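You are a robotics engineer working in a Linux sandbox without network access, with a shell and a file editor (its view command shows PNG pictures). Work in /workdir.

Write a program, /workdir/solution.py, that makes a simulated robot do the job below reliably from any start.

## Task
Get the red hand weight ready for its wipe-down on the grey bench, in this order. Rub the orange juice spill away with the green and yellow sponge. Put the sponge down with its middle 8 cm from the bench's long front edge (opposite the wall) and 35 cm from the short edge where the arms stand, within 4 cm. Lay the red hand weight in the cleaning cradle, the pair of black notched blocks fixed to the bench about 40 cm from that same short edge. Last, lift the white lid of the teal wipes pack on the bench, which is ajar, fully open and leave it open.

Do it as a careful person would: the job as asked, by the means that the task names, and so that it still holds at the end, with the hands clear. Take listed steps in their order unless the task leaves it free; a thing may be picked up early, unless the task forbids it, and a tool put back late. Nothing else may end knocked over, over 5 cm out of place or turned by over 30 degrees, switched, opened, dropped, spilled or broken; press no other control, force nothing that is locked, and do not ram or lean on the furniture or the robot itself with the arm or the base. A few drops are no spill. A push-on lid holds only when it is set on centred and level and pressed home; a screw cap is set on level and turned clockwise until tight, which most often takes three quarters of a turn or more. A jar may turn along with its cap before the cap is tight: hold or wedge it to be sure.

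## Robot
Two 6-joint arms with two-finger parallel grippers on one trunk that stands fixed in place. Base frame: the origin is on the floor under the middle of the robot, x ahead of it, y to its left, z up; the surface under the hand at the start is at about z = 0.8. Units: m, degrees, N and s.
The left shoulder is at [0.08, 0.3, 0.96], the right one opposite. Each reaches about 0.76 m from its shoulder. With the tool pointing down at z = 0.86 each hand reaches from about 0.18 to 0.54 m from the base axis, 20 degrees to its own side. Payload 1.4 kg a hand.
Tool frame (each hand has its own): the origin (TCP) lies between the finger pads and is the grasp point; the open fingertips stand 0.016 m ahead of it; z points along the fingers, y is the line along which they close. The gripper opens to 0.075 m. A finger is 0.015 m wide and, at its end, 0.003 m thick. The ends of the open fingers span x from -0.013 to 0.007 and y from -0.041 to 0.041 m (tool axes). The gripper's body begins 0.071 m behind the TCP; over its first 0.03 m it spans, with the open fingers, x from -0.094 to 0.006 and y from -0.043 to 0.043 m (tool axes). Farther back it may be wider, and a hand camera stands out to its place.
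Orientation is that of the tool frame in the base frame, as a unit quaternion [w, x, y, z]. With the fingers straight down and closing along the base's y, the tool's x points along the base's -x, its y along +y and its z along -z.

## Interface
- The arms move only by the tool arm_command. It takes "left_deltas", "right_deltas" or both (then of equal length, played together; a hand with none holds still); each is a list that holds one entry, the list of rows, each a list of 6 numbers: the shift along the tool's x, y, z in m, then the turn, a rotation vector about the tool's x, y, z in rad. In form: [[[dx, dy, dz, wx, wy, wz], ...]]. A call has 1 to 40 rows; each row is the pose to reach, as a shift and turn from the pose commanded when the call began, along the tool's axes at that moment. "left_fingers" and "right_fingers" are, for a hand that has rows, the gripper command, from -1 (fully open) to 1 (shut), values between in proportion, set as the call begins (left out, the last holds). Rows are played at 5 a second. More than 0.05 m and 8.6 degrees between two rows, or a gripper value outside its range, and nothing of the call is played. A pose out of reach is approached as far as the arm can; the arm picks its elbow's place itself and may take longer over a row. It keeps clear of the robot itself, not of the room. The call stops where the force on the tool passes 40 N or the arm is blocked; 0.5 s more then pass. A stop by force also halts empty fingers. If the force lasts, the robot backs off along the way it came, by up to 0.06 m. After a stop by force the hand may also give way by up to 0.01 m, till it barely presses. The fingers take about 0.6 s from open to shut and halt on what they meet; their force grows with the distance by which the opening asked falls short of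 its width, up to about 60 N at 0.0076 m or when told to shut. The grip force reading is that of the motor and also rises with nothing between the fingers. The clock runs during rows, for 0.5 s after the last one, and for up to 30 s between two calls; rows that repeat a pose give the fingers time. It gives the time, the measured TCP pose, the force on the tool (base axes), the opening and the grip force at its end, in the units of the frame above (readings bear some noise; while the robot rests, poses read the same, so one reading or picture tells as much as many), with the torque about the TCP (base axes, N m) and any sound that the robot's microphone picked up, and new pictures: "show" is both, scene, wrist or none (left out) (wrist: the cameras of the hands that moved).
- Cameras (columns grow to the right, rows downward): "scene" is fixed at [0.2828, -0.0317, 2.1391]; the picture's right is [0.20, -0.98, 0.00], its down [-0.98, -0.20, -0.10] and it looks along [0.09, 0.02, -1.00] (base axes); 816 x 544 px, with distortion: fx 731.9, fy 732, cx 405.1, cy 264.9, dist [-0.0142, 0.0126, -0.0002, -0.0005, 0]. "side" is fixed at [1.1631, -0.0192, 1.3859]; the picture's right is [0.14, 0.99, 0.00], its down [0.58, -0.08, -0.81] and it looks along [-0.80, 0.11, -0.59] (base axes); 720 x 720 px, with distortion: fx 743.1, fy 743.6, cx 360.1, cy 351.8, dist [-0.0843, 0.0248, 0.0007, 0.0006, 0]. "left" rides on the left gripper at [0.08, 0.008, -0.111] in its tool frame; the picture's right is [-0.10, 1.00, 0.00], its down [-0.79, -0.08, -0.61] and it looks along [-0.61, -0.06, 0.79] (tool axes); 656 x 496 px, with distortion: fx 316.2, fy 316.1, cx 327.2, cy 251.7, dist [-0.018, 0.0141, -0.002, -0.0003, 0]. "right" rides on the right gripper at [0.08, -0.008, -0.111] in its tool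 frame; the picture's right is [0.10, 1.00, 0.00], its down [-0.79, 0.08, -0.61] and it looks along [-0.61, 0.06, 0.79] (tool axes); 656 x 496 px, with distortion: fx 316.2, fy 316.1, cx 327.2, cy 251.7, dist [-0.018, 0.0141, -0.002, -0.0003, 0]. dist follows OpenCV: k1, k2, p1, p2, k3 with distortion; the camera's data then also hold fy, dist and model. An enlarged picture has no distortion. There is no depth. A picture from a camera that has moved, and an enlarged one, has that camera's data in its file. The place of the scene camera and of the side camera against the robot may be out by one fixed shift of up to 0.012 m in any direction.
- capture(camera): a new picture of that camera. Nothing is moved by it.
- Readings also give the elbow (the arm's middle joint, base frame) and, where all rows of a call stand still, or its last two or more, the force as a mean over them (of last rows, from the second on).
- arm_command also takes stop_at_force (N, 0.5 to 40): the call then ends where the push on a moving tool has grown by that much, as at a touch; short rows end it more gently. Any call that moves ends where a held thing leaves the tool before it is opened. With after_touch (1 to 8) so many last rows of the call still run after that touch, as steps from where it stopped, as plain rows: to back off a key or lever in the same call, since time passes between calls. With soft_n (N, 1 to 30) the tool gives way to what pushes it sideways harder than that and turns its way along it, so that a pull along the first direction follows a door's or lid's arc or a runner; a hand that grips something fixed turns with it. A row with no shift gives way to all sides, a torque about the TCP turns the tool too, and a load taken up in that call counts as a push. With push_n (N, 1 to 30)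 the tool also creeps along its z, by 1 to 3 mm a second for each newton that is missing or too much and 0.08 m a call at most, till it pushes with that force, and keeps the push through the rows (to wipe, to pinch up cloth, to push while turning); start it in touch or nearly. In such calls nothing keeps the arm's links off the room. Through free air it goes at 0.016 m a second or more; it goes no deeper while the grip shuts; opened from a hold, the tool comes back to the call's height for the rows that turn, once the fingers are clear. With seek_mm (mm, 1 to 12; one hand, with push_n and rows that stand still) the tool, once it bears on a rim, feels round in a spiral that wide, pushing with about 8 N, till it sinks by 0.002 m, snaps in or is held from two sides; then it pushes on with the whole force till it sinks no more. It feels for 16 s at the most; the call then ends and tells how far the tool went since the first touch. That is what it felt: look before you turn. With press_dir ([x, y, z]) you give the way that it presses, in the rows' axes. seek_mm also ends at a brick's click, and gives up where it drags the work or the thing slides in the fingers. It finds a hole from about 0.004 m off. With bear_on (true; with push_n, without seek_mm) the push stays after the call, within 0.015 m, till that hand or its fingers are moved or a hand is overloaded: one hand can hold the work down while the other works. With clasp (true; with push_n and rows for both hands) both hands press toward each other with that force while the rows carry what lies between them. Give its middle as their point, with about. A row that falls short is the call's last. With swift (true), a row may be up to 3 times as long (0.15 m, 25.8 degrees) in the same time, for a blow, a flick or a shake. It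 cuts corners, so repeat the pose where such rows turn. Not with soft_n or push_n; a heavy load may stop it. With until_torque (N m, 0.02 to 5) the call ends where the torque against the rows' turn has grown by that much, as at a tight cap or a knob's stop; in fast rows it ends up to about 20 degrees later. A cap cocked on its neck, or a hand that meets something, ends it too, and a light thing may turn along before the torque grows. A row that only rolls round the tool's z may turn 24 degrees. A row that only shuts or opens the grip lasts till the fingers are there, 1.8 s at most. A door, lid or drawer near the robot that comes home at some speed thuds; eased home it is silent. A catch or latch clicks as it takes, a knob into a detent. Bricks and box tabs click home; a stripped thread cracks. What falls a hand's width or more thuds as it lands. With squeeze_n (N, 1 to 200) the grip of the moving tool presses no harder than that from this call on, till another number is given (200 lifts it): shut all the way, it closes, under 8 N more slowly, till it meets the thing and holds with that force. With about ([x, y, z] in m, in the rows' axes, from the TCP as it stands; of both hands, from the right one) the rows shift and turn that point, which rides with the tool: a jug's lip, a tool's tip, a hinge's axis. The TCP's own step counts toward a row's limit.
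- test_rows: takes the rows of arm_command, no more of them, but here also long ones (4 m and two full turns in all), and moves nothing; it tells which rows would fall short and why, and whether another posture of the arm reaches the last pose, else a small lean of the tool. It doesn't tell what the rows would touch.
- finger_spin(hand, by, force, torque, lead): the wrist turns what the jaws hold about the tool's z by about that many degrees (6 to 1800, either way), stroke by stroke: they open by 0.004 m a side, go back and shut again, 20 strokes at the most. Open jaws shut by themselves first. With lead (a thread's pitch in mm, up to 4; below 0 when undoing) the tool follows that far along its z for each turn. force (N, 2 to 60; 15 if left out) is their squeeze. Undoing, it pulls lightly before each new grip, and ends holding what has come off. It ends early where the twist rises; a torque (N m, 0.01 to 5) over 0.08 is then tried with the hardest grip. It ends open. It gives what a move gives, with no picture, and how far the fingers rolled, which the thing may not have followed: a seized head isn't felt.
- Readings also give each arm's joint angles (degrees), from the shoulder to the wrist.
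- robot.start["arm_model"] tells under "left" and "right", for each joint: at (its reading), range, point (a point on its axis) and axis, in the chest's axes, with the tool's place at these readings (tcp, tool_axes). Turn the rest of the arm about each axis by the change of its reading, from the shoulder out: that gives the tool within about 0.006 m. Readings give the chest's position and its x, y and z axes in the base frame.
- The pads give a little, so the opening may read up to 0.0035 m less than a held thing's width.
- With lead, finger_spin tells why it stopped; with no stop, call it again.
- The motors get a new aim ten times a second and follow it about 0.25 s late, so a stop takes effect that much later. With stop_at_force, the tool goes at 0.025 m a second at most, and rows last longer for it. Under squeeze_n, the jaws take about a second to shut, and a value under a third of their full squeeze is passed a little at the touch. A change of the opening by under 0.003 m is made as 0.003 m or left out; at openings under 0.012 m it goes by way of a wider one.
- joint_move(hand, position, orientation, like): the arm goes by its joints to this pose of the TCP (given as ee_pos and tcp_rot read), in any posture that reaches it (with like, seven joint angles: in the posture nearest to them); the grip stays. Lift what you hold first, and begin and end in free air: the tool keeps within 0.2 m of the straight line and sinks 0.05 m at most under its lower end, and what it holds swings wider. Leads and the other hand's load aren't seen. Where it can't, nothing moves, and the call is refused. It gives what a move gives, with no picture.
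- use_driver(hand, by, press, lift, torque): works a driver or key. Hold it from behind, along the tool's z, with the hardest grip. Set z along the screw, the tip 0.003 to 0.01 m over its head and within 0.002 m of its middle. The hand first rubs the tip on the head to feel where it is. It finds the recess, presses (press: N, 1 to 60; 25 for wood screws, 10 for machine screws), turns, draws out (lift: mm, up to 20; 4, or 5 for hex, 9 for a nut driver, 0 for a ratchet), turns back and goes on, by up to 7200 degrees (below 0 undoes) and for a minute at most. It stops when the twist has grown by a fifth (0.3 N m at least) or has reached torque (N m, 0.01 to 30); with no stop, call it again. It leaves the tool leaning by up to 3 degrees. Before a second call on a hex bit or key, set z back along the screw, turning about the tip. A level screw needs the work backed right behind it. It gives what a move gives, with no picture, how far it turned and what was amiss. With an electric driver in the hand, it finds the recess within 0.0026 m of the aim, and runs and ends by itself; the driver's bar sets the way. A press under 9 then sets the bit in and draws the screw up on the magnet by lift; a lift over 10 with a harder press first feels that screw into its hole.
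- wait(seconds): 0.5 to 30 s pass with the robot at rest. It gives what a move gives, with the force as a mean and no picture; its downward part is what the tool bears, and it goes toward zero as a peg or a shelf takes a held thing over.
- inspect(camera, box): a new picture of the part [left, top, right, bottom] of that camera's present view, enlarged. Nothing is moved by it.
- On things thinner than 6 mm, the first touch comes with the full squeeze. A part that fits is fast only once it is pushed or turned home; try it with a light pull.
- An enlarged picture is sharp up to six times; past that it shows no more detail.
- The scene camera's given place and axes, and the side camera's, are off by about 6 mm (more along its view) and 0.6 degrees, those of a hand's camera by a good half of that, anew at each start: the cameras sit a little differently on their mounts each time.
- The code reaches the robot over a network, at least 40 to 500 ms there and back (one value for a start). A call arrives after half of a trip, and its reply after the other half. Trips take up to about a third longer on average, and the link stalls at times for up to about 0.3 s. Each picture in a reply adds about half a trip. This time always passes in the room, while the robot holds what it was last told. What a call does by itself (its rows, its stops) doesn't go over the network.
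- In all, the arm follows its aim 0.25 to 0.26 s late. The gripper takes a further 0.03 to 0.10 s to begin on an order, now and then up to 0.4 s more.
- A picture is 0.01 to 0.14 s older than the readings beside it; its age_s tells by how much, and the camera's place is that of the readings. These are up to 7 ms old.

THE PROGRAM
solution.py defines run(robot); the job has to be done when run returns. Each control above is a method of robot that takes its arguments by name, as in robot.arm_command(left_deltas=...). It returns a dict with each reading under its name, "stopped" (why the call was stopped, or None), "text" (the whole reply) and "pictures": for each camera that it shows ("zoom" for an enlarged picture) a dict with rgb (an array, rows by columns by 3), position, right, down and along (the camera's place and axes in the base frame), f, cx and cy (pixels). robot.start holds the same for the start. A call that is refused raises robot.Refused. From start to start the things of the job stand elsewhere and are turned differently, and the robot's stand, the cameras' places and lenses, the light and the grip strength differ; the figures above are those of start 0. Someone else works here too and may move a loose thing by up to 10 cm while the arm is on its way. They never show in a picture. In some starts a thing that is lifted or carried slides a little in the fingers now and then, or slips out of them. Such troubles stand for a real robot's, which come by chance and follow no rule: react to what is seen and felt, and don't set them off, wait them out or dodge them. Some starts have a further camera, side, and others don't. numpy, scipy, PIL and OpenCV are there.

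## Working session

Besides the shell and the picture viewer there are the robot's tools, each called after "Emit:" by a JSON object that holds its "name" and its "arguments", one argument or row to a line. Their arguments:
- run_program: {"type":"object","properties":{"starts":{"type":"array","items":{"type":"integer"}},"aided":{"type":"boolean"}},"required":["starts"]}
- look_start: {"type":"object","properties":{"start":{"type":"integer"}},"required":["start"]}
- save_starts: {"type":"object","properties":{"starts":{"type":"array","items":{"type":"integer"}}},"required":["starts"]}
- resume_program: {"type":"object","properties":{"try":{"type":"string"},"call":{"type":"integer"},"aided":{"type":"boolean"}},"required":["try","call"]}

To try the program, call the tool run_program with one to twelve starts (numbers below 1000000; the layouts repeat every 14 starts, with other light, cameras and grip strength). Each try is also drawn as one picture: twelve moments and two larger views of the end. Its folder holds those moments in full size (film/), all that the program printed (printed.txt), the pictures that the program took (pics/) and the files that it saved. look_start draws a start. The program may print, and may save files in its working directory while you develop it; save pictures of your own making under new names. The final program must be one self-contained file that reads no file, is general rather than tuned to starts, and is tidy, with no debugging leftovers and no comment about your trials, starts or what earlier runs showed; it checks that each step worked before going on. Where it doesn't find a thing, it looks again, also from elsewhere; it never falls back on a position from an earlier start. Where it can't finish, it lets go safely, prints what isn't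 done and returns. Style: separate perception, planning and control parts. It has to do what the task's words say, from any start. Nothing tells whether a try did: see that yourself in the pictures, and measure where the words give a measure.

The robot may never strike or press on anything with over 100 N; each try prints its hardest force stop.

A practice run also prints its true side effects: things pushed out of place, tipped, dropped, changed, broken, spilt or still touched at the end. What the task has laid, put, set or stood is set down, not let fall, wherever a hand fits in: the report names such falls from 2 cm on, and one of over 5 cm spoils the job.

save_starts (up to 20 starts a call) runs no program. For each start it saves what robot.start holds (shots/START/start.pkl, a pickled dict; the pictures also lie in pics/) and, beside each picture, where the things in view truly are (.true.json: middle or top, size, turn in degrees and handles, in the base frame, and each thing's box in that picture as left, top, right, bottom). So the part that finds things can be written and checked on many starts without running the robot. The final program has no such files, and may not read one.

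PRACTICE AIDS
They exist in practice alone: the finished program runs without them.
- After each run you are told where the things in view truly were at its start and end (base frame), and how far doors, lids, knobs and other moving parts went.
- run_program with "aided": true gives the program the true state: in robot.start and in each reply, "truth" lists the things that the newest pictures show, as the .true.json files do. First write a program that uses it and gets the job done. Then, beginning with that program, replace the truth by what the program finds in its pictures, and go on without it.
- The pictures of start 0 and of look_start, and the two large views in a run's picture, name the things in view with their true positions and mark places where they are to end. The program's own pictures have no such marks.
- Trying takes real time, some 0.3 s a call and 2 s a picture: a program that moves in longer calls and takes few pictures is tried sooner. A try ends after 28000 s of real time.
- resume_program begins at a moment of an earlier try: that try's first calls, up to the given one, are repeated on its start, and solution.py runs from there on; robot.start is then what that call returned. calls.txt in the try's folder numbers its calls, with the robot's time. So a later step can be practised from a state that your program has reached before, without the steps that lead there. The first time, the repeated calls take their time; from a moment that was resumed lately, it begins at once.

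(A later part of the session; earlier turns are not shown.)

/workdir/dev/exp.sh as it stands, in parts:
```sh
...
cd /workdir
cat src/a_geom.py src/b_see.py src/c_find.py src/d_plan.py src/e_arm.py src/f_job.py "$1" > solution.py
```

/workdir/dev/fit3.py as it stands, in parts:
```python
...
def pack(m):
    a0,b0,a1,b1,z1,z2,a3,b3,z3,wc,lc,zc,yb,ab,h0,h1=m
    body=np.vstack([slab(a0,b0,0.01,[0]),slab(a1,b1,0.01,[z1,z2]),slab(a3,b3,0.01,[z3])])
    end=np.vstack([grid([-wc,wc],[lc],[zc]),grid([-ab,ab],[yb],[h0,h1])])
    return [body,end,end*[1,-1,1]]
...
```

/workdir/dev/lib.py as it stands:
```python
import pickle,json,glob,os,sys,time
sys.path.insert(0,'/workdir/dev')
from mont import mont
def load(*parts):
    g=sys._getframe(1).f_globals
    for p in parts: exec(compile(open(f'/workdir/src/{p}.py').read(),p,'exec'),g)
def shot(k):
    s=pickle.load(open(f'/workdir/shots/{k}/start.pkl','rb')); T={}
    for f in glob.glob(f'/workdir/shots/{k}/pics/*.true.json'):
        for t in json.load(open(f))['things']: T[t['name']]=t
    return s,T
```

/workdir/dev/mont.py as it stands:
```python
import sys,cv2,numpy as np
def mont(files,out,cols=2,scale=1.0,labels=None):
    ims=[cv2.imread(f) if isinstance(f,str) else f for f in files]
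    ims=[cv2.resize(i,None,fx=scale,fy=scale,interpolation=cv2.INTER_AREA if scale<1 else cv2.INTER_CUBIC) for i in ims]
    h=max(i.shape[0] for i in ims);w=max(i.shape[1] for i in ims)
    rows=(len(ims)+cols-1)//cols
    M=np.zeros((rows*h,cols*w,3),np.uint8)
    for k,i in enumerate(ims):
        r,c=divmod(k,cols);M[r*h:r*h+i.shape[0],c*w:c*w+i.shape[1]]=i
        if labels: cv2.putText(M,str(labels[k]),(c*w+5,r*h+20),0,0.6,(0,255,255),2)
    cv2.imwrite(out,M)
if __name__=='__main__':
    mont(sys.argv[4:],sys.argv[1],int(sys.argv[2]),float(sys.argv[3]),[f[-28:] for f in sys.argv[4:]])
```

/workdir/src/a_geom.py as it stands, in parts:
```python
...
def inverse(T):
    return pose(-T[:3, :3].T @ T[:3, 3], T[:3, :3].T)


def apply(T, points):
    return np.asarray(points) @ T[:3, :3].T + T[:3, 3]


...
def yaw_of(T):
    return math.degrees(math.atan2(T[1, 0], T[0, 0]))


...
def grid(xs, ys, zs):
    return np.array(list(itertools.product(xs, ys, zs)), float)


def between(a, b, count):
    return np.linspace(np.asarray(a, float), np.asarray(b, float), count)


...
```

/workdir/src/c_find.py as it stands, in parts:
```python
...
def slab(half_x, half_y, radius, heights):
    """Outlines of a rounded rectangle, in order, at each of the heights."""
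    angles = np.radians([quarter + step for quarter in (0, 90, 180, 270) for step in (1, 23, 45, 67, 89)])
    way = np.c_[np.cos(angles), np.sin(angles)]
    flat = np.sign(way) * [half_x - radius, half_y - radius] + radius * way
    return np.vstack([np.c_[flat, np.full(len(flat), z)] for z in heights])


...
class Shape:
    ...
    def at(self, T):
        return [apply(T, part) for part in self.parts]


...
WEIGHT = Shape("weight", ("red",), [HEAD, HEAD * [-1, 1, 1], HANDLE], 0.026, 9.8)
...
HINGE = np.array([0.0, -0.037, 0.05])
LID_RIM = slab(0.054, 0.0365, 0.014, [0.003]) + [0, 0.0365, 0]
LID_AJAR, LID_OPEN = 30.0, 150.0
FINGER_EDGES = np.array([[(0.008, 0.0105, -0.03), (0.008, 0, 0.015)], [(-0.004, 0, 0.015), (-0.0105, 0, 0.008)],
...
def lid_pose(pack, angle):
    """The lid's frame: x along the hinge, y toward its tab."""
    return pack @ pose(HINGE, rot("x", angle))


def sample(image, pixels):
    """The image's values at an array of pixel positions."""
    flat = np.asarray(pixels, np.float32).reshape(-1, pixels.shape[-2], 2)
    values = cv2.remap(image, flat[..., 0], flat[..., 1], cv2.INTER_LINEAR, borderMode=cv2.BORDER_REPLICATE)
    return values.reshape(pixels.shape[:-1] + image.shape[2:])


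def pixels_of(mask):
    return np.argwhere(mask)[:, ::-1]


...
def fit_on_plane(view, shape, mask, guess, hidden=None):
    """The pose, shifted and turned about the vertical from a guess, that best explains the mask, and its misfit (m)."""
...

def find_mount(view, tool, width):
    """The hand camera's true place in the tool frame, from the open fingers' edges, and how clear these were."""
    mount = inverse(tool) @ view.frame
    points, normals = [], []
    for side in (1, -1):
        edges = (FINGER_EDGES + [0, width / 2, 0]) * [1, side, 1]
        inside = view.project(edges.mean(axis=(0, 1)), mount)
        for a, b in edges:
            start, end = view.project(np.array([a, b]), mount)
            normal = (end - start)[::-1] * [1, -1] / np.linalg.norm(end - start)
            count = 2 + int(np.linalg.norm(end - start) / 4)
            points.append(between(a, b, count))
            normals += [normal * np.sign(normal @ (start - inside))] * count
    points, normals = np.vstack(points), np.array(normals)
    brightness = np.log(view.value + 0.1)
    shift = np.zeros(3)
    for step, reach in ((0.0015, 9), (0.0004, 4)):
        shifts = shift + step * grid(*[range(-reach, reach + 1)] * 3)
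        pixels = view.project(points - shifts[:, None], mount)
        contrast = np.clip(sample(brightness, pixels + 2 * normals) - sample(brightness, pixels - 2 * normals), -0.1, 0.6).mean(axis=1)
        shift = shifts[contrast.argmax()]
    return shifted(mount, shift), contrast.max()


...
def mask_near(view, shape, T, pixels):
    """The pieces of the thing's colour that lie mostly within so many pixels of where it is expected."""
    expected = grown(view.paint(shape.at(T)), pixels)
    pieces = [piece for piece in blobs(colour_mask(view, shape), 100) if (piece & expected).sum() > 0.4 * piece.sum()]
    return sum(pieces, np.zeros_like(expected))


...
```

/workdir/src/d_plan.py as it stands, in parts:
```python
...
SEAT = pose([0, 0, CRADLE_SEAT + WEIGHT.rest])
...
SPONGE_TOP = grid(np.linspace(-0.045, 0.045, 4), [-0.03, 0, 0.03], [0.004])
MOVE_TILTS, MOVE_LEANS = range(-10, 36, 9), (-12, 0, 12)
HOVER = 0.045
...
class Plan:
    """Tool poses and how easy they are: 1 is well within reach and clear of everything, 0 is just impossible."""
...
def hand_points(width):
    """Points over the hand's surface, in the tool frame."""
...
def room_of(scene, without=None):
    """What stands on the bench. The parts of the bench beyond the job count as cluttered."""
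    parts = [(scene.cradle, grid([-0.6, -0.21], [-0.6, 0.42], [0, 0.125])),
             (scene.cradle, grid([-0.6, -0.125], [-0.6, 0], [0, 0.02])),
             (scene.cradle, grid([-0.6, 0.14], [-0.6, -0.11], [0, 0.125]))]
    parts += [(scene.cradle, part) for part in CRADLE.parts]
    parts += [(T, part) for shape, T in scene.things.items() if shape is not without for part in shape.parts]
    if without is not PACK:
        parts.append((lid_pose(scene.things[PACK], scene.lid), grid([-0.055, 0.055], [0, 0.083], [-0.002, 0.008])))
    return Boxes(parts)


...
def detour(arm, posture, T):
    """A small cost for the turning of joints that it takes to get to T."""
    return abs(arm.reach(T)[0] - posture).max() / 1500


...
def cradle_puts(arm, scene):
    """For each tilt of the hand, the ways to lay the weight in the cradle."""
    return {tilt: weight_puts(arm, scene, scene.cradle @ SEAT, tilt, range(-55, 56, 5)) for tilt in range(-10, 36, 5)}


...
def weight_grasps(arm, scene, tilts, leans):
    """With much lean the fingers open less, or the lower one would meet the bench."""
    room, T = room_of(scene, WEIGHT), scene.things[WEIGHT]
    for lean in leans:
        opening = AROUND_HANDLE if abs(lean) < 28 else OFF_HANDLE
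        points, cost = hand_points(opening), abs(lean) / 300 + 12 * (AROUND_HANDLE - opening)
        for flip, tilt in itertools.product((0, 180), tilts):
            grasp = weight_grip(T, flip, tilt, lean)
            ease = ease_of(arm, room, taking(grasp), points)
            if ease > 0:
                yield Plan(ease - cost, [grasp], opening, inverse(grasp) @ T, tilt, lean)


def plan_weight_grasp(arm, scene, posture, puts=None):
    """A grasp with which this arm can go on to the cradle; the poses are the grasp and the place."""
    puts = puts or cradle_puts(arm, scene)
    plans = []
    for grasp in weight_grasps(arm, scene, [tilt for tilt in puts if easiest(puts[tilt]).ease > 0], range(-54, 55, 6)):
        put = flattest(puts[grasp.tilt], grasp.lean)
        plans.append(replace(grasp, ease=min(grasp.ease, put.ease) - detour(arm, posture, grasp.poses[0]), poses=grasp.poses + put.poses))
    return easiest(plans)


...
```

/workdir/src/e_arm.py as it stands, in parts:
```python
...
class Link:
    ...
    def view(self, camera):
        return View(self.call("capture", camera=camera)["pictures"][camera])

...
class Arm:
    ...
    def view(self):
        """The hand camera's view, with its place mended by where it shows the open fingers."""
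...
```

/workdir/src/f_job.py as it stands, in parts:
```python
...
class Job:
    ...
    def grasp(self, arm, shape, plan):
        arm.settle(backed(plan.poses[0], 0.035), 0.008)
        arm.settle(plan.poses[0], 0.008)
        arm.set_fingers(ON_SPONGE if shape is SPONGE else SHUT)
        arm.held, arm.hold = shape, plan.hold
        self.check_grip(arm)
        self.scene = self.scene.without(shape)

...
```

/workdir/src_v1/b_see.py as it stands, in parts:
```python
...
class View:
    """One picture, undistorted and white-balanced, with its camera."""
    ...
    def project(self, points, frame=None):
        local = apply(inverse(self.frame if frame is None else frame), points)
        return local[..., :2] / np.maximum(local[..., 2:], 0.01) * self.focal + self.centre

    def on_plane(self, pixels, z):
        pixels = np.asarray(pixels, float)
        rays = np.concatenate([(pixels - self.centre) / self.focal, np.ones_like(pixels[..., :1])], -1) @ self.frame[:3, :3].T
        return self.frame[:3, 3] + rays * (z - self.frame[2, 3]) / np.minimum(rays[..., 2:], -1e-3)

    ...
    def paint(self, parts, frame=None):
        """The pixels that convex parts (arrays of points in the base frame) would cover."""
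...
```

View /tmp/l.png

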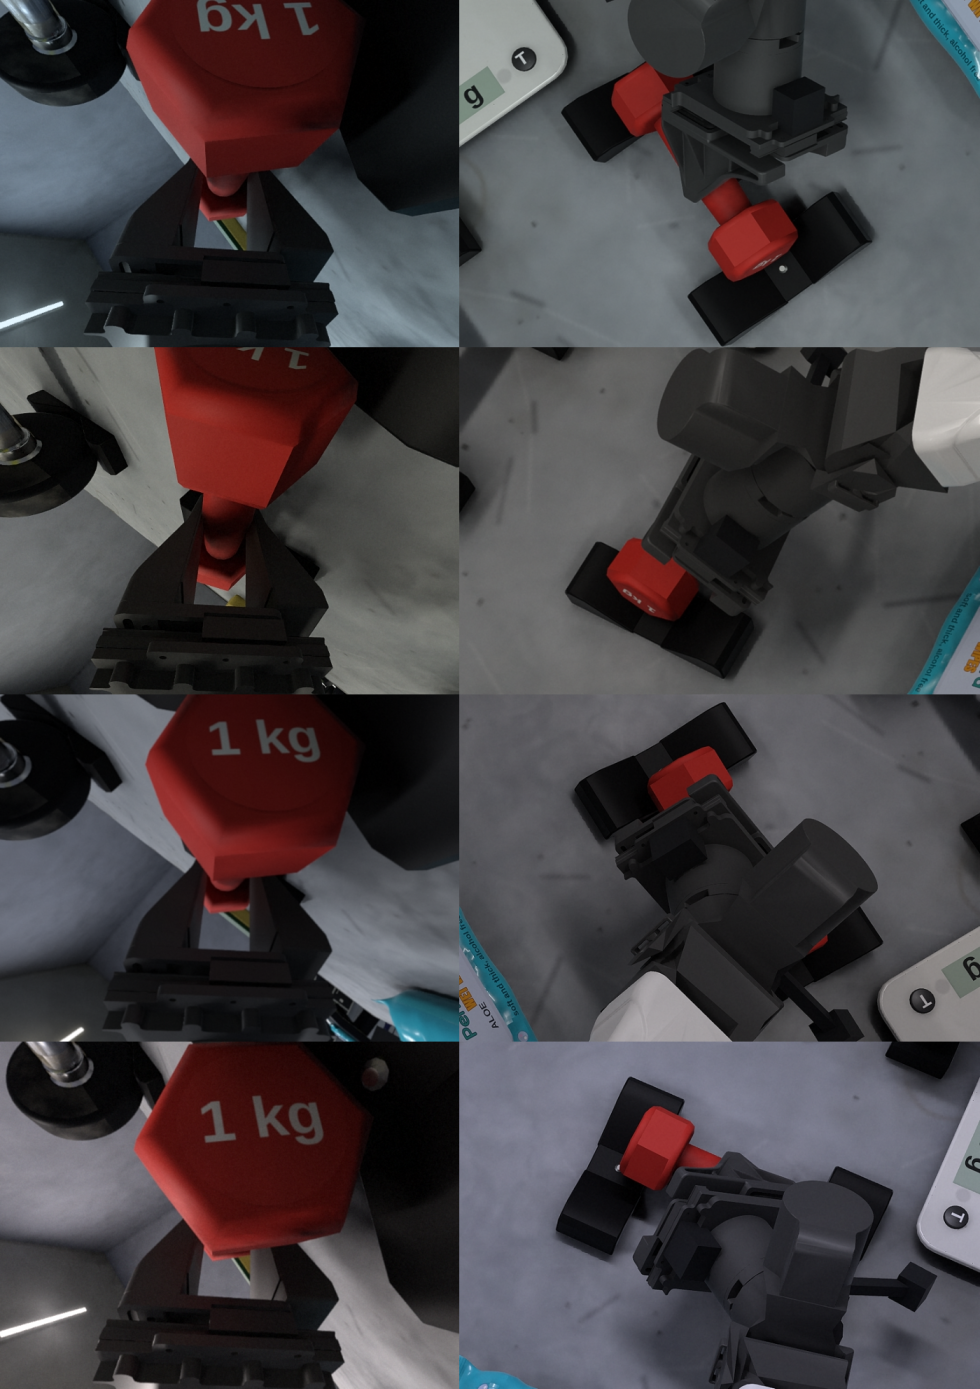

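```bash
cd /workdir/dev; cat > t9.py <<'E'
from lib import *
load('a_geom','b_see','c_find','d_plan')
class U(pickle.Unpickler):
    def find_class(self,m,n):
        try: return super().find_class(m,n)
        except Exception: return object
def seat_miss(view, seat, hand):
    hidden = view.paint([hand])
    T, misfit = fit_on_plane(view, WEIGHT, mask_near(view, WEIGHT, seat, 60), seat, hidden)
    return (inverse(seat) @ T), misfit, hidden
ims=[]
for f in sys.argv[1:]:
    L=U(open(f'../runs/{f}/log.pkl','rb')).load()
    for i,e in enumerate(L):
        if e.get('kind')=='landed':
            v=View(e['zoom']); seat=e['cradle']@SEAT
            tr={t['name']:t for t in L[i+1]['truth']}
            d,m,h=seat_miss(v,seat,apply(e['tool'],hand_points(e['width'])))
            red=v.on_plane(pixels_of(mask_near(v,WEIGHT,seat,60)),seat[2,3]); al=apply(inverse(seat),red)[:,0]
            print(f,'fit',(d[:2,3]*1000).round(1),round(yaw_of(d)),round(m*1000,1),'ends',(np.array([al.min()+.0826,al.max()-.0826])*1000).round(1),'true',round(1000*(tr['hand weight']['centre'][1]-tr['right cleaning cradle']['top'][1]),1))
            im=e['zoom']['rgb'].copy(); im[h>0]=im[h>0]//2+[0,0,80]
            cs=cv2.findContours(v.paint(WEIGHT.at(seat@d)),cv2.RETR_EXTERNAL,cv2.CHAIN_APPROX_NONE)[0]; cv2.drawContours(im,cs,-1,(0,255,0),1)
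            ims.append(im)
while len(ims)%2: ims.append(ims[0]*0)
cv2.imwrite('/tmp/l.png',cv2.resize(np.vstack([np.hstack(ims[i:i+2]) for i in range(0,len(ims),2)]),None,fx=.75,fy=.75,interpolation=cv2.INTER_AREA)[...,::-1])
E
python3 t9.py 015_start2 015_start4 015_start7 015_start12
```

```text
015_start2 fit [-5.6 -0.7] 0 0.5 ends [-13.2  -1.6] true -6.0
015_start4 fit [ 7.7 -3.7] -6 3.5 ends [130.7  13.2] true 8.0
015_start7 fit [  6.3 -11.8] 7 5.4 ends [-3.7  2. ] true -2.0
015_start12 fit [ -0.3 -11.1] -4 0.9 ends [100.5   2.8] true -1.0
```

View /tmp/l.png

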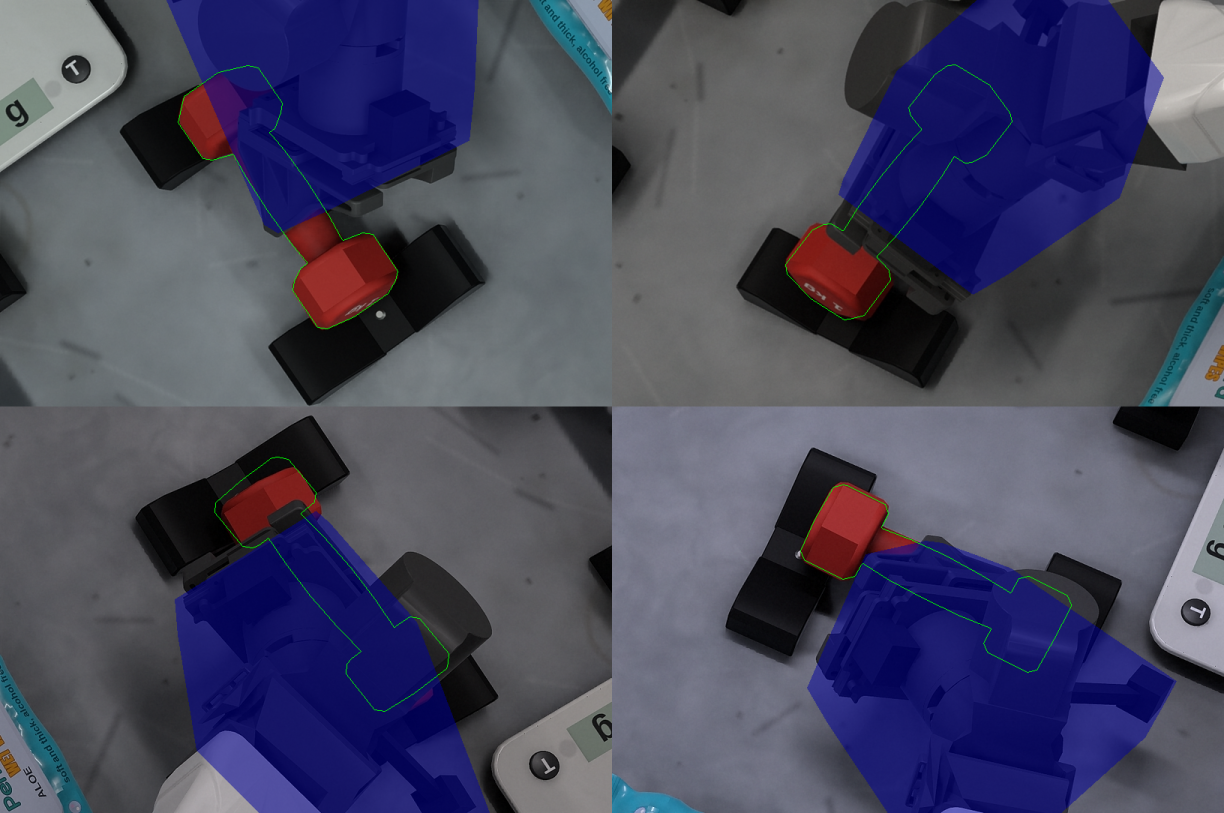

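```bash
cd /workdir/dev; cat > t10.py <<'E'
from lib import *
load('a_geom','b_see','c_find','d_plan')
class U(pickle.Unpickler):
    def find_class(self,m,n):
        try: return super().find_class(m,n)
        except Exception: return object
LID_FRONT = np.array([between((a, y, z), (b, y, z), 12) for a, b, y, z in ((-0.038, -0.016, 0.073, 0.003), (0.016, 0.038, 0.073, 0.003), (-0.008, 0.008, 0.083, 0.003))])
def measure_lid(view, pack):
    angles = np.arange(LID_OPEN + 20, 89, -1)
    image, step = np.log(view.rgb + 0.1), 0.0012 * pack[:3, 1]
    fronts = np.array([apply(lid_pose(pack, angle), LID_FRONT) for angle in angles])
    contrast = np.linalg.norm((sample(image, view.project(fronts + step)) - sample(image, view.project(fronts - step))).mean(axis=2), axis=2)
    return angles, contrast
import matplotlib; matplotlib.use('Agg')
import matplotlib.pyplot as plt
E
python3 -c "import matplotlib" 2>&1; sed -i '/matplotlib/d' t10.py; cat >> t10.py <<'E'
np.set_printoptions(linewidth=250)
for f in sys.argv[1:]:
    L=U(open(f'../runs/{f}/log.pkl','rb')).load()
    for e in L:
        if e.get('kind')=='lidzoom':
            a,c=measure_lid(View(e['picture']),e['pack'])
            print(f,e['n']); 
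            if e['n']<10: print((np.median(c,axis=1)[::2]*100).astype(int))
            else: print((c[::2].T*100).astype(int))
print(a[::2].astype(int))
E
python3 t10.py 014_start5 014_start8 015_start2 015_start4 015_start7 015_start12 015_start11
```

```text
Traceback (most recent call last):
  File "<string>", line 1, in <module>
    import matplotlib
ModuleNotFoundError: No module named 'matplotlib'
014_start5 4
[ 0  0  0  0  0  1  1  1  1  1  0  0  1  1  0  0  0  0  0  0  1  1  1  1  0  0  1  0  1  2  3  3  4  5  4  2  3  2  2  3 28]
014_start5 103
[[32 37 36 36 37 36 30  9 34 63 85 72  3  8 11 14 42 61 28  6  2  0  0  0  0  0  0  1  0  0  0  0  0  0  0  0  0  0  0  0  0]
 [30 26 21 20 22 27 33 31  8 42 72 90 42  6 10 12 24 58 46  8  2  0  0  0  0  0  0  0  0  0  0  0  0  0  0  0  0  0  0  0  0]
 [54 51 46 43 46 51 53 47 39 24 10  7  0  2  7 11 18 19 50 66 10 16 56 37  4  1  0  0  0  0  0  0  0  0  0  0  0  0  0  0  0]]
014_start8 4
[0 0 0 0 0 0 0 0 0 0 0 0 0 0 0 0 0 1 1 0 0 1 1 1 0 1 1 0 0 0 1 0 0 0 0 0 0 0 0 1 2]
014_start8 86
[[ 4 10 18 24 41 51 52 50 49 50 51 52 52 41 24 18 10  3  9 11 11 31 68 40  7  4  1  0  0  0  0  0  0  0  0  0  0  0  0  0  0]
 [ 1  7 16 45 61 63 61 61 60 60 60 60 61 61 48 19  9  1  8 12 13 17 57 61 10  3  1  0  0  0  0  0  0  0  0  0  0  0  0  0  0]
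 [ 2  1  0  6 11  2 18 28 32 33 30 23  7 10  9  1  1  1  5  9  9 15 56 63 14 11 14 33 60  7  1  1  0  0  0  0  0  0  0  0  0]]
015_start2 4
[  0   0   0   0   0   0   0   0   0   0   0   0   0   0   0   0   1   0   2   2   4   5   2   5   8   5   3   4   0   1   3   7   7  39  50  16  34   8  13  14 100]
015_start2 89
[[ 4  2  2  2  1 17 41 44 13 67 65  0 17 43 51 17  4  1  0  0  0  0  0  0  0  0  1  0  0  0  0  0  1  1  4  3  3  4 13 28 18]
 [ 0  0  0  1 11 32 39 30 47 71 41 14 24 51 43 10  3  0  0  0  0  0  0  0  0  0  0  0  0  0  0  0  0  0  0  0  6  9 13 34 50]
 [ 0  0  0  1  2 23 61 59 29 10  1  4 11 20 26 29 44 17 49 35  5  1  0  0  0  0  0  0  0  0  0  0  0  0  0  0  2  7  2 23 47]]
015_start4 4
[0 1 0 0 0 0 0 1 0 0 1 0 0 0 0 0 0 0 0 0 0 0 0 0 0 0 1 0 0 0 3 3 2 4 8 5 3 1 3 4 7]
015_start4 93
[[ 7  6  6  4  5  3  3  1  2 18 43 33 27 76 63  4  9 13 36 58 25  8  3  1  1  0  1  1  0  1  0  0  2  0  3  1  2  3  5  6  6]
 [ 0  0  0  0  0  1  1  1  7 27 41 12 46 79 37  7 11 15 44 55 15  4  1  0  0  0  0  1  0  0  0  0  0  0  0  0  0  0  0  0  0]
 [ 0  1  1  1  1  0  0  1 11 42 64 56 25 10  1  2  8 12 17  2 61  2 15 39 49  6  1  0  0  0  0  0  0  0  0  0  0  0  0  0  1]]
015_start7 4
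[ 0  0  0  0  0  0  0  0  0  0  0  0  1  0  0  1  1  0  0  0  0  1  1  0  0  0  0  1  0  1  4  3  3  6  6  2  2  2  3  2 10]
015_start7 67
[[52 38 23 15 15 23 37 50 62 81 79 23  4  9 12 15 44 63 31  7  2  1  0  0  0  0  0  0  0  0  0  0  0  0  0  0  0  0  0  0  1]
 [41 17  7 14 16 10 13 38 53 65 82 50  3  5 10 14 30 59 42  7  2  0  0  0  0  0  0  0  0  0  0  0  1  0  0  0  1  0  0  0  1]
 [30 37 40 42 43 41 39 35 20  8 12  0  1  4  7 11 21 20 49 67  9 16 50 52  5  2  0  0  0  0  0  0  0  0  0  0  0  0  0  1  0]]
015_start12 4
[0 0 0 0 0 1 1 1 1 1 0 0 0 0 0 0 0 1 0 0 0 0 1 1 0 1 0 0 0 0 0 0 0 0 1 0 1 2 4 2 4]
015_start12 84
[[ 6  3  4  9 17 32 45 51 49 40 25 14  7  1  5  7 11 12 16 46 60 27  7  3  0  0  0  0  0  0  0  0  0  0  0  0  0  0  0  0  0]
 [ 4  4  4 16 49 63 70 71 70 70 58 34  7  3  3  5  8 12 14 25 54 44  9  4  1  0  0  0  0  0  0  0  0  0  0  0  0  0  0  0  0]
 [ 2  1  0  0  3  9 13 14 14 12  7  2  0  0  1  4  7 10 15 25 34 65 24 10 15 26 60  9  3  1  0  0  0  0  0  0  0  0  0  0  1]]
015_start11 4
[0 0 0 0 0 0 0 0 0 0 0 1 1 0 0 1 0 0 1 0 0 0 0 0 0 2 2 0 0 0 0 1 0 0 0 0 0 0 0 0 2]
[170 168 166 164 162 160 158 156 154 152 150 148 146 144 142 140 138 136 134 132 130 128 126 124 122 120 118 116 114 112 110 108 106 104 102 100  98  96  94  92  90]
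```

```bash
cd /workdir; python3 - <<'E'
def sub(f,a,b):
    s=open(f).read(); assert s.count(a)==1,(f,a,s.count(a)); open(f,'w').write(s.replace(a,b))
def cut(f,a,b,new):
    s=open(f).read(); i=s.index(a); j=s.index(b,i); open(f,'w').write(s[:i]+new+s[j:])
f='src/c_find.py'
cut(f,'def measure_lid','def find_mount','''def measure_lid(view, pack):
    """The lid's angle, from the farthest place behind the pack at which its front rim shows as an edge."""
    image, across = np.log(view.rgb + 0.1), 0.0012 * pack[:3, 1]
    for angle in np.arange(LID_OPEN + 6, 105, -1):
        front = apply(lid_pose(pack, angle), LID_FRONT)
        contrast = sample(image, view.project(front + across)) - sample(image, view.project(front - across))
        if np.linalg.norm(contrast.mean(axis=1), axis=1).min() > 0.15:
            return min(angle, LID_OPEN)
    return LID_AJAR


def measure_overhang(view, T, way, hand):
    """How far the weight's end lies beyond its place at T, along the unit vector way; None if the hand hides that end."""
    seen, expected = mask_near(view, WEIGHT, T, 60), view.paint(WEIGHT.at(T))
    end = view.paint([T[:3, 3] + 0.09 * way + grid([-0.004, 0.004], [-0.004, 0.004], [0])])
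    if not seen.any() or (end & view.paint([hand])).any():
        return None
    reaches = [(view.on_plane(pixels_of(mask), T[2, 3]) @ way).max() for mask in (seen, expected)]
    return reaches[0] - reaches[1]


''')
sub(f,'''LID_RIM = slab(0.054, 0.0365, 0.014, [0.003]) + [0, 0.0365, 0]
''','''LID = grid([-0.055, 0.055], [0, 0.083], [-0.002, 0.008])
LID_FRONT = np.array([between((0.016 * side, 0.073, 0.003), (0.038 * side, 0.073, 0.003), 12) for side in (1, -1)])
''')
f='src/d_plan.py'
sub(f,'grid([-0.055, 0.055], [0, 0.083], [-0.002, 0.008])','LID')
sub(f,'range(-10, 36, 9), (-12, 0, 12)','range(8, 36, 9), (-12, 0, 12)')
sub(f,'for tilt in range(-10, 36, 5)}','for tilt in range(10, 36, 5)}')
sub(f,'yield Plan(ease - cost, [grasp], opening','yield Plan(ease * (1 - cost), [grasp], opening')
sub(f,'''        plans.append(replace(grasp, ease=min(grasp.ease, put.ease) - detour(arm, posture, grasp.poses[0]), poses=grasp.poses + put.poses))
''','''        ease = min(grasp.ease, put.ease) * (1 - detour(arm, posture, grasp.poses[0]))
        plans.append(replace(grasp, ease=ease, poses=grasp.poses + put.poses))
''')
E
cd dev; python3 - <<'E'
from lib import *
load('a_geom','b_see','c_find','d_plan')
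class U(pickle.Unpickler):
    def find_class(self,m,n):
        try: return super().find_class(m,n)
        except Exception: return object
for f in '014_start5 014_start8 015_start2 015_start4 015_start7 015_start12 015_start11'.split():
    L=U(open(f'../runs/{f}/log.pkl','rb')).load()
    for i,e in enumerate(L):
        if e.get('kind')=='lidzoom': print(f,'lid',measure_lid(View(e['picture']),e['pack']))
        if e.get('kind')=='landed':
            v=View(e['zoom']); seat=e['cradle']@SEAT
            tr={t['name']:t for t in L[i+1]['truth']}
            way=-seat[:3,0]*np.sign(seat[:3,0]@e['tool'][:3,0])
            print(f,'overhang',way.round(),measure_overhang(v,seat,way,apply(e['tool'],hand_points(e['width']))),'true',round(1000*(tr['hand weight']['centre'][1]-tr['right cleaning cradle']['top'][1]),1))
E
python3 tplan.py | cut -c1-220
```

```text
014_start5 lid 30.0
014_start5 lid 150.0
014_start8 lid 30.0
014_start8 lid 150.0
015_start2 lid 30.0
015_start2 overhang [0. 1. 0.] -0.0050589769658514055 true -6.0
015_start2 lid 150.0
015_start4 lid 30.0
015_start4 overhang [-0.  1.  0.] 0.007339763965045088 true 8.0
015_start4 lid 150.0
015_start7 lid 30.0
015_start7 overhang [0. 1. 0.] -0.0009645517839081651 true -2.0
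015_start7 lid 150.0
015_start12 lid 30.0
015_start12 overhang [0. 1. 0.] 0.0011766266458864347 true -1.0
015_start12 lid 150.0
015_start11 lid 30.0
0 S [0.56 0.28] 73 W [0.44 0.16] -10: 0.59 q[ -9  50  69  51 -29 -80] tilt 30 0.3s
      weight 0.63 q[54 57 60 31 24 62] tilt 39 t35 l18 put [ 19.  62.  61.  10. -22. -74.] sag [84, 116] regrasp 0.5 lid 1.0 0.2s
1 S [0.56 0.29] -34 W [0.35 0.18] -119: 0.90 q[ 3 39 90 26 17 33] tilt 30 0.3s
      weight 0.73 q[ 54  50  73  22 -14   1] tilt 37 t35 l12 put [ 19.  61.  61.  10. -22. -74.] sag [73, 116] regrasp 0.5 lid 1.0 0.2s
2 S [0.64 0.24] -61 W [0.45 0.12] 92: 0.24 q[ 2 65 45 50 35 57] tilt 40 bare 0.80 | L [0.4 0.1] 68 0.94 0.67 -> 0.69 | R [0.4  0.16] 90 0.26 0.62 -> 0.80 2.9s
      weight 0.65 q[ 44  46  80  25 -23 -14] tilt 37 t35 l12 put [ 13.  70.  48.  13. -25. -80.] sag [63, 125] regrasp 0.43 lid 1.0 0.3s
3 S [0.62 0.23] -9 W [0.38 0.14] 62: 0.76 q[-7 51 69 29  1  2] tilt 30 0.4s
      weight 0.79 q[ 49  46  80  21 -17  -4] tilt 37 t35 l12 put [ 14.  61.  59.  19. -26. -77.] sag [69, 106] regrasp 0.57 lid 1.0 0.3s
4 S [0.65 0.22] 17 W [0.42 0.17] 31: 0.47 q[ -9  60  53  38  -9 -25] tilt 30 bare 0.88 | L [0.37 0.1 ] 52 0.95 0.81 -> 0.88 | R [0.37 0.1 ] 52 0.91 0.81 -> 0.88 2.4s
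      weight 0.79 q[ 48  38  94  13 -12   3] tilt 37 t35 l12 put [ 14.  61.  59.  19. -26. -77.] sag [67, 106] regrasp 0.57 lid 1.0 0.3s
5 S [0.6  0.29] -67 W [0.42 0.21] -18: 0.23 q[ 7 55 60 48 32 71] tilt 35 bare 0.69 | L [0.38 0.17] 92 0.95 0.62 -> 0.69 | R None -inf -inf 1.1s
      weight 0.61 q[ 52  56  60  36 -22 -34] tilt 35 t35 l0 put [ 18.  71.  48.   5. -20. -78.] sag [69, 133] regrasp 0.39 lid 1.0 0.2s
6 S [0.67 0.24] -86 W [0.43 0.12] 126: 0.34 q[-12  46  86   4 -12 -12] tilt 45 TURN bare 0.52 | L [0.38 0.12] 89 0.96 0.67 -> 0.52 | R [0.4  0.18] 115 0.47 0.56 -> 0.52 3.3s
      weight 0.65 q[ 45  54  64  41 -31 -34] tilt 37 t35 l12 put [ 13.  67.  57.   2. -24. -81.] sag [56, 129] regrasp 0.43 lid 1.0 0.2s
7 S [0.47 0.14] 61 W [0.36 0.15] -84: 0.67 q[-29  39  88  48 -30 -91] tilt 30 0.3s
      weight 0.76 q[ 50  55  62  41 -28 -38] tilt 35 t35 l6 put [ 14.  61.  59.  19. -26. -77.] sag [60, 106] regrasp 0.57 lid 1.0 0.3s
8 S [0.57 0.16] -7 W [0.38 0.1 ] 113: -0.03 q[-14  36 101   2   3 -12] tilt 41 bare 0.72 | L [0.38 0.05] 84 0.96 0.71 -> 0.72 | R [0.38 0.05] 84 0.92 0.71 -> 0.72 1.5s
      weight 0.70 q[ 40  41  87  32 -31 -35] tilt 37 t35 l12 put [  8.  67.  53.  12. -29. -83.] sag [49, 121] regrasp 0.45 lid 1.0 0.3s
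9 S [0.39 0.16] 61 W [0.42 0.05] 180: 0.11 q[-38  27 111  44 -40 -93] tilt 40 bare 0.58 | L [0.45 0.05] 24 0.96 0.83 -> 0.42 | R [0.45 0.05] 24 0.95 0.83 -> 0.42 4.5s
      weight 0.80 q[38 57 55 50 -8 17] tilt 19 t15 l12 put [ 15.  60.  58.  25.  -6. -78.] sag [50, 100] regrasp 0.6 lid 1.0 0.3s
10 S [0.68 0.26] -81 W [0.48 0.27] 103: -2.20 q[ 4 80 14 67 37 76] tilt 41 bare 0.42 | L [0.38 0.17] 92 0.94 0.62 -> 0.42 | R None -inf -inf 1.6s
      weight 0.61 q[ 52  56  60  36 -22 -34] tilt 35 t35 l0 put [ 18.  71.  48.   5. -20. -78.] sag [69, 133] regrasp 0.39 lid 1.0 0.2s
11 S [0.52 0.12] -5 W [0.44 0.27] -78: 0.20 q[-24  34 102  11 -10 -15] tilt 35 bare 0.63 | L [0.42 0.23] 92 0.95 0.42 -> 0.63 | R None -inf -inf 1.6s
      weight 0.41 q[ 59  61  59  15   2 -43] tilt 45 t35 l-30 put [ 18.  71.  48.   5. -20. -78.] sag [102, 133] STAGE [0.42 0.15] 51 0.85 0.67 regrasp 0.39 lid 1.0 0.4s
12 S [0.42 0.25] -71 W [0.41 0.09] 12: 0.26 q[  8  22 122  26  44  75] tilt 45 bare 0.85 | L None -inf -inf | R None -inf -inf 2.1s
      weight 0.66 q[45 52 65 44 -2 35] tilt 19 t15 l12 put [ 19.  69.  49.  10.   0. -78.] sag [53, 125] regrasp 0.43 lid 1.0 0.2s
13 S [0.62 0.16] -68 W [0.38 0.14] -71: 0.51 q[-4 58 60 39 39 55] tilt 45 0.2s
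      weight 0.74 q[ 50  48  76  27 -24 -57] tilt 37 t35 l-12 put [  9.  59.  63.  19. -30. -82.] sag [72, 102] regrasp 0.6 lid 1.0 0.3s
```

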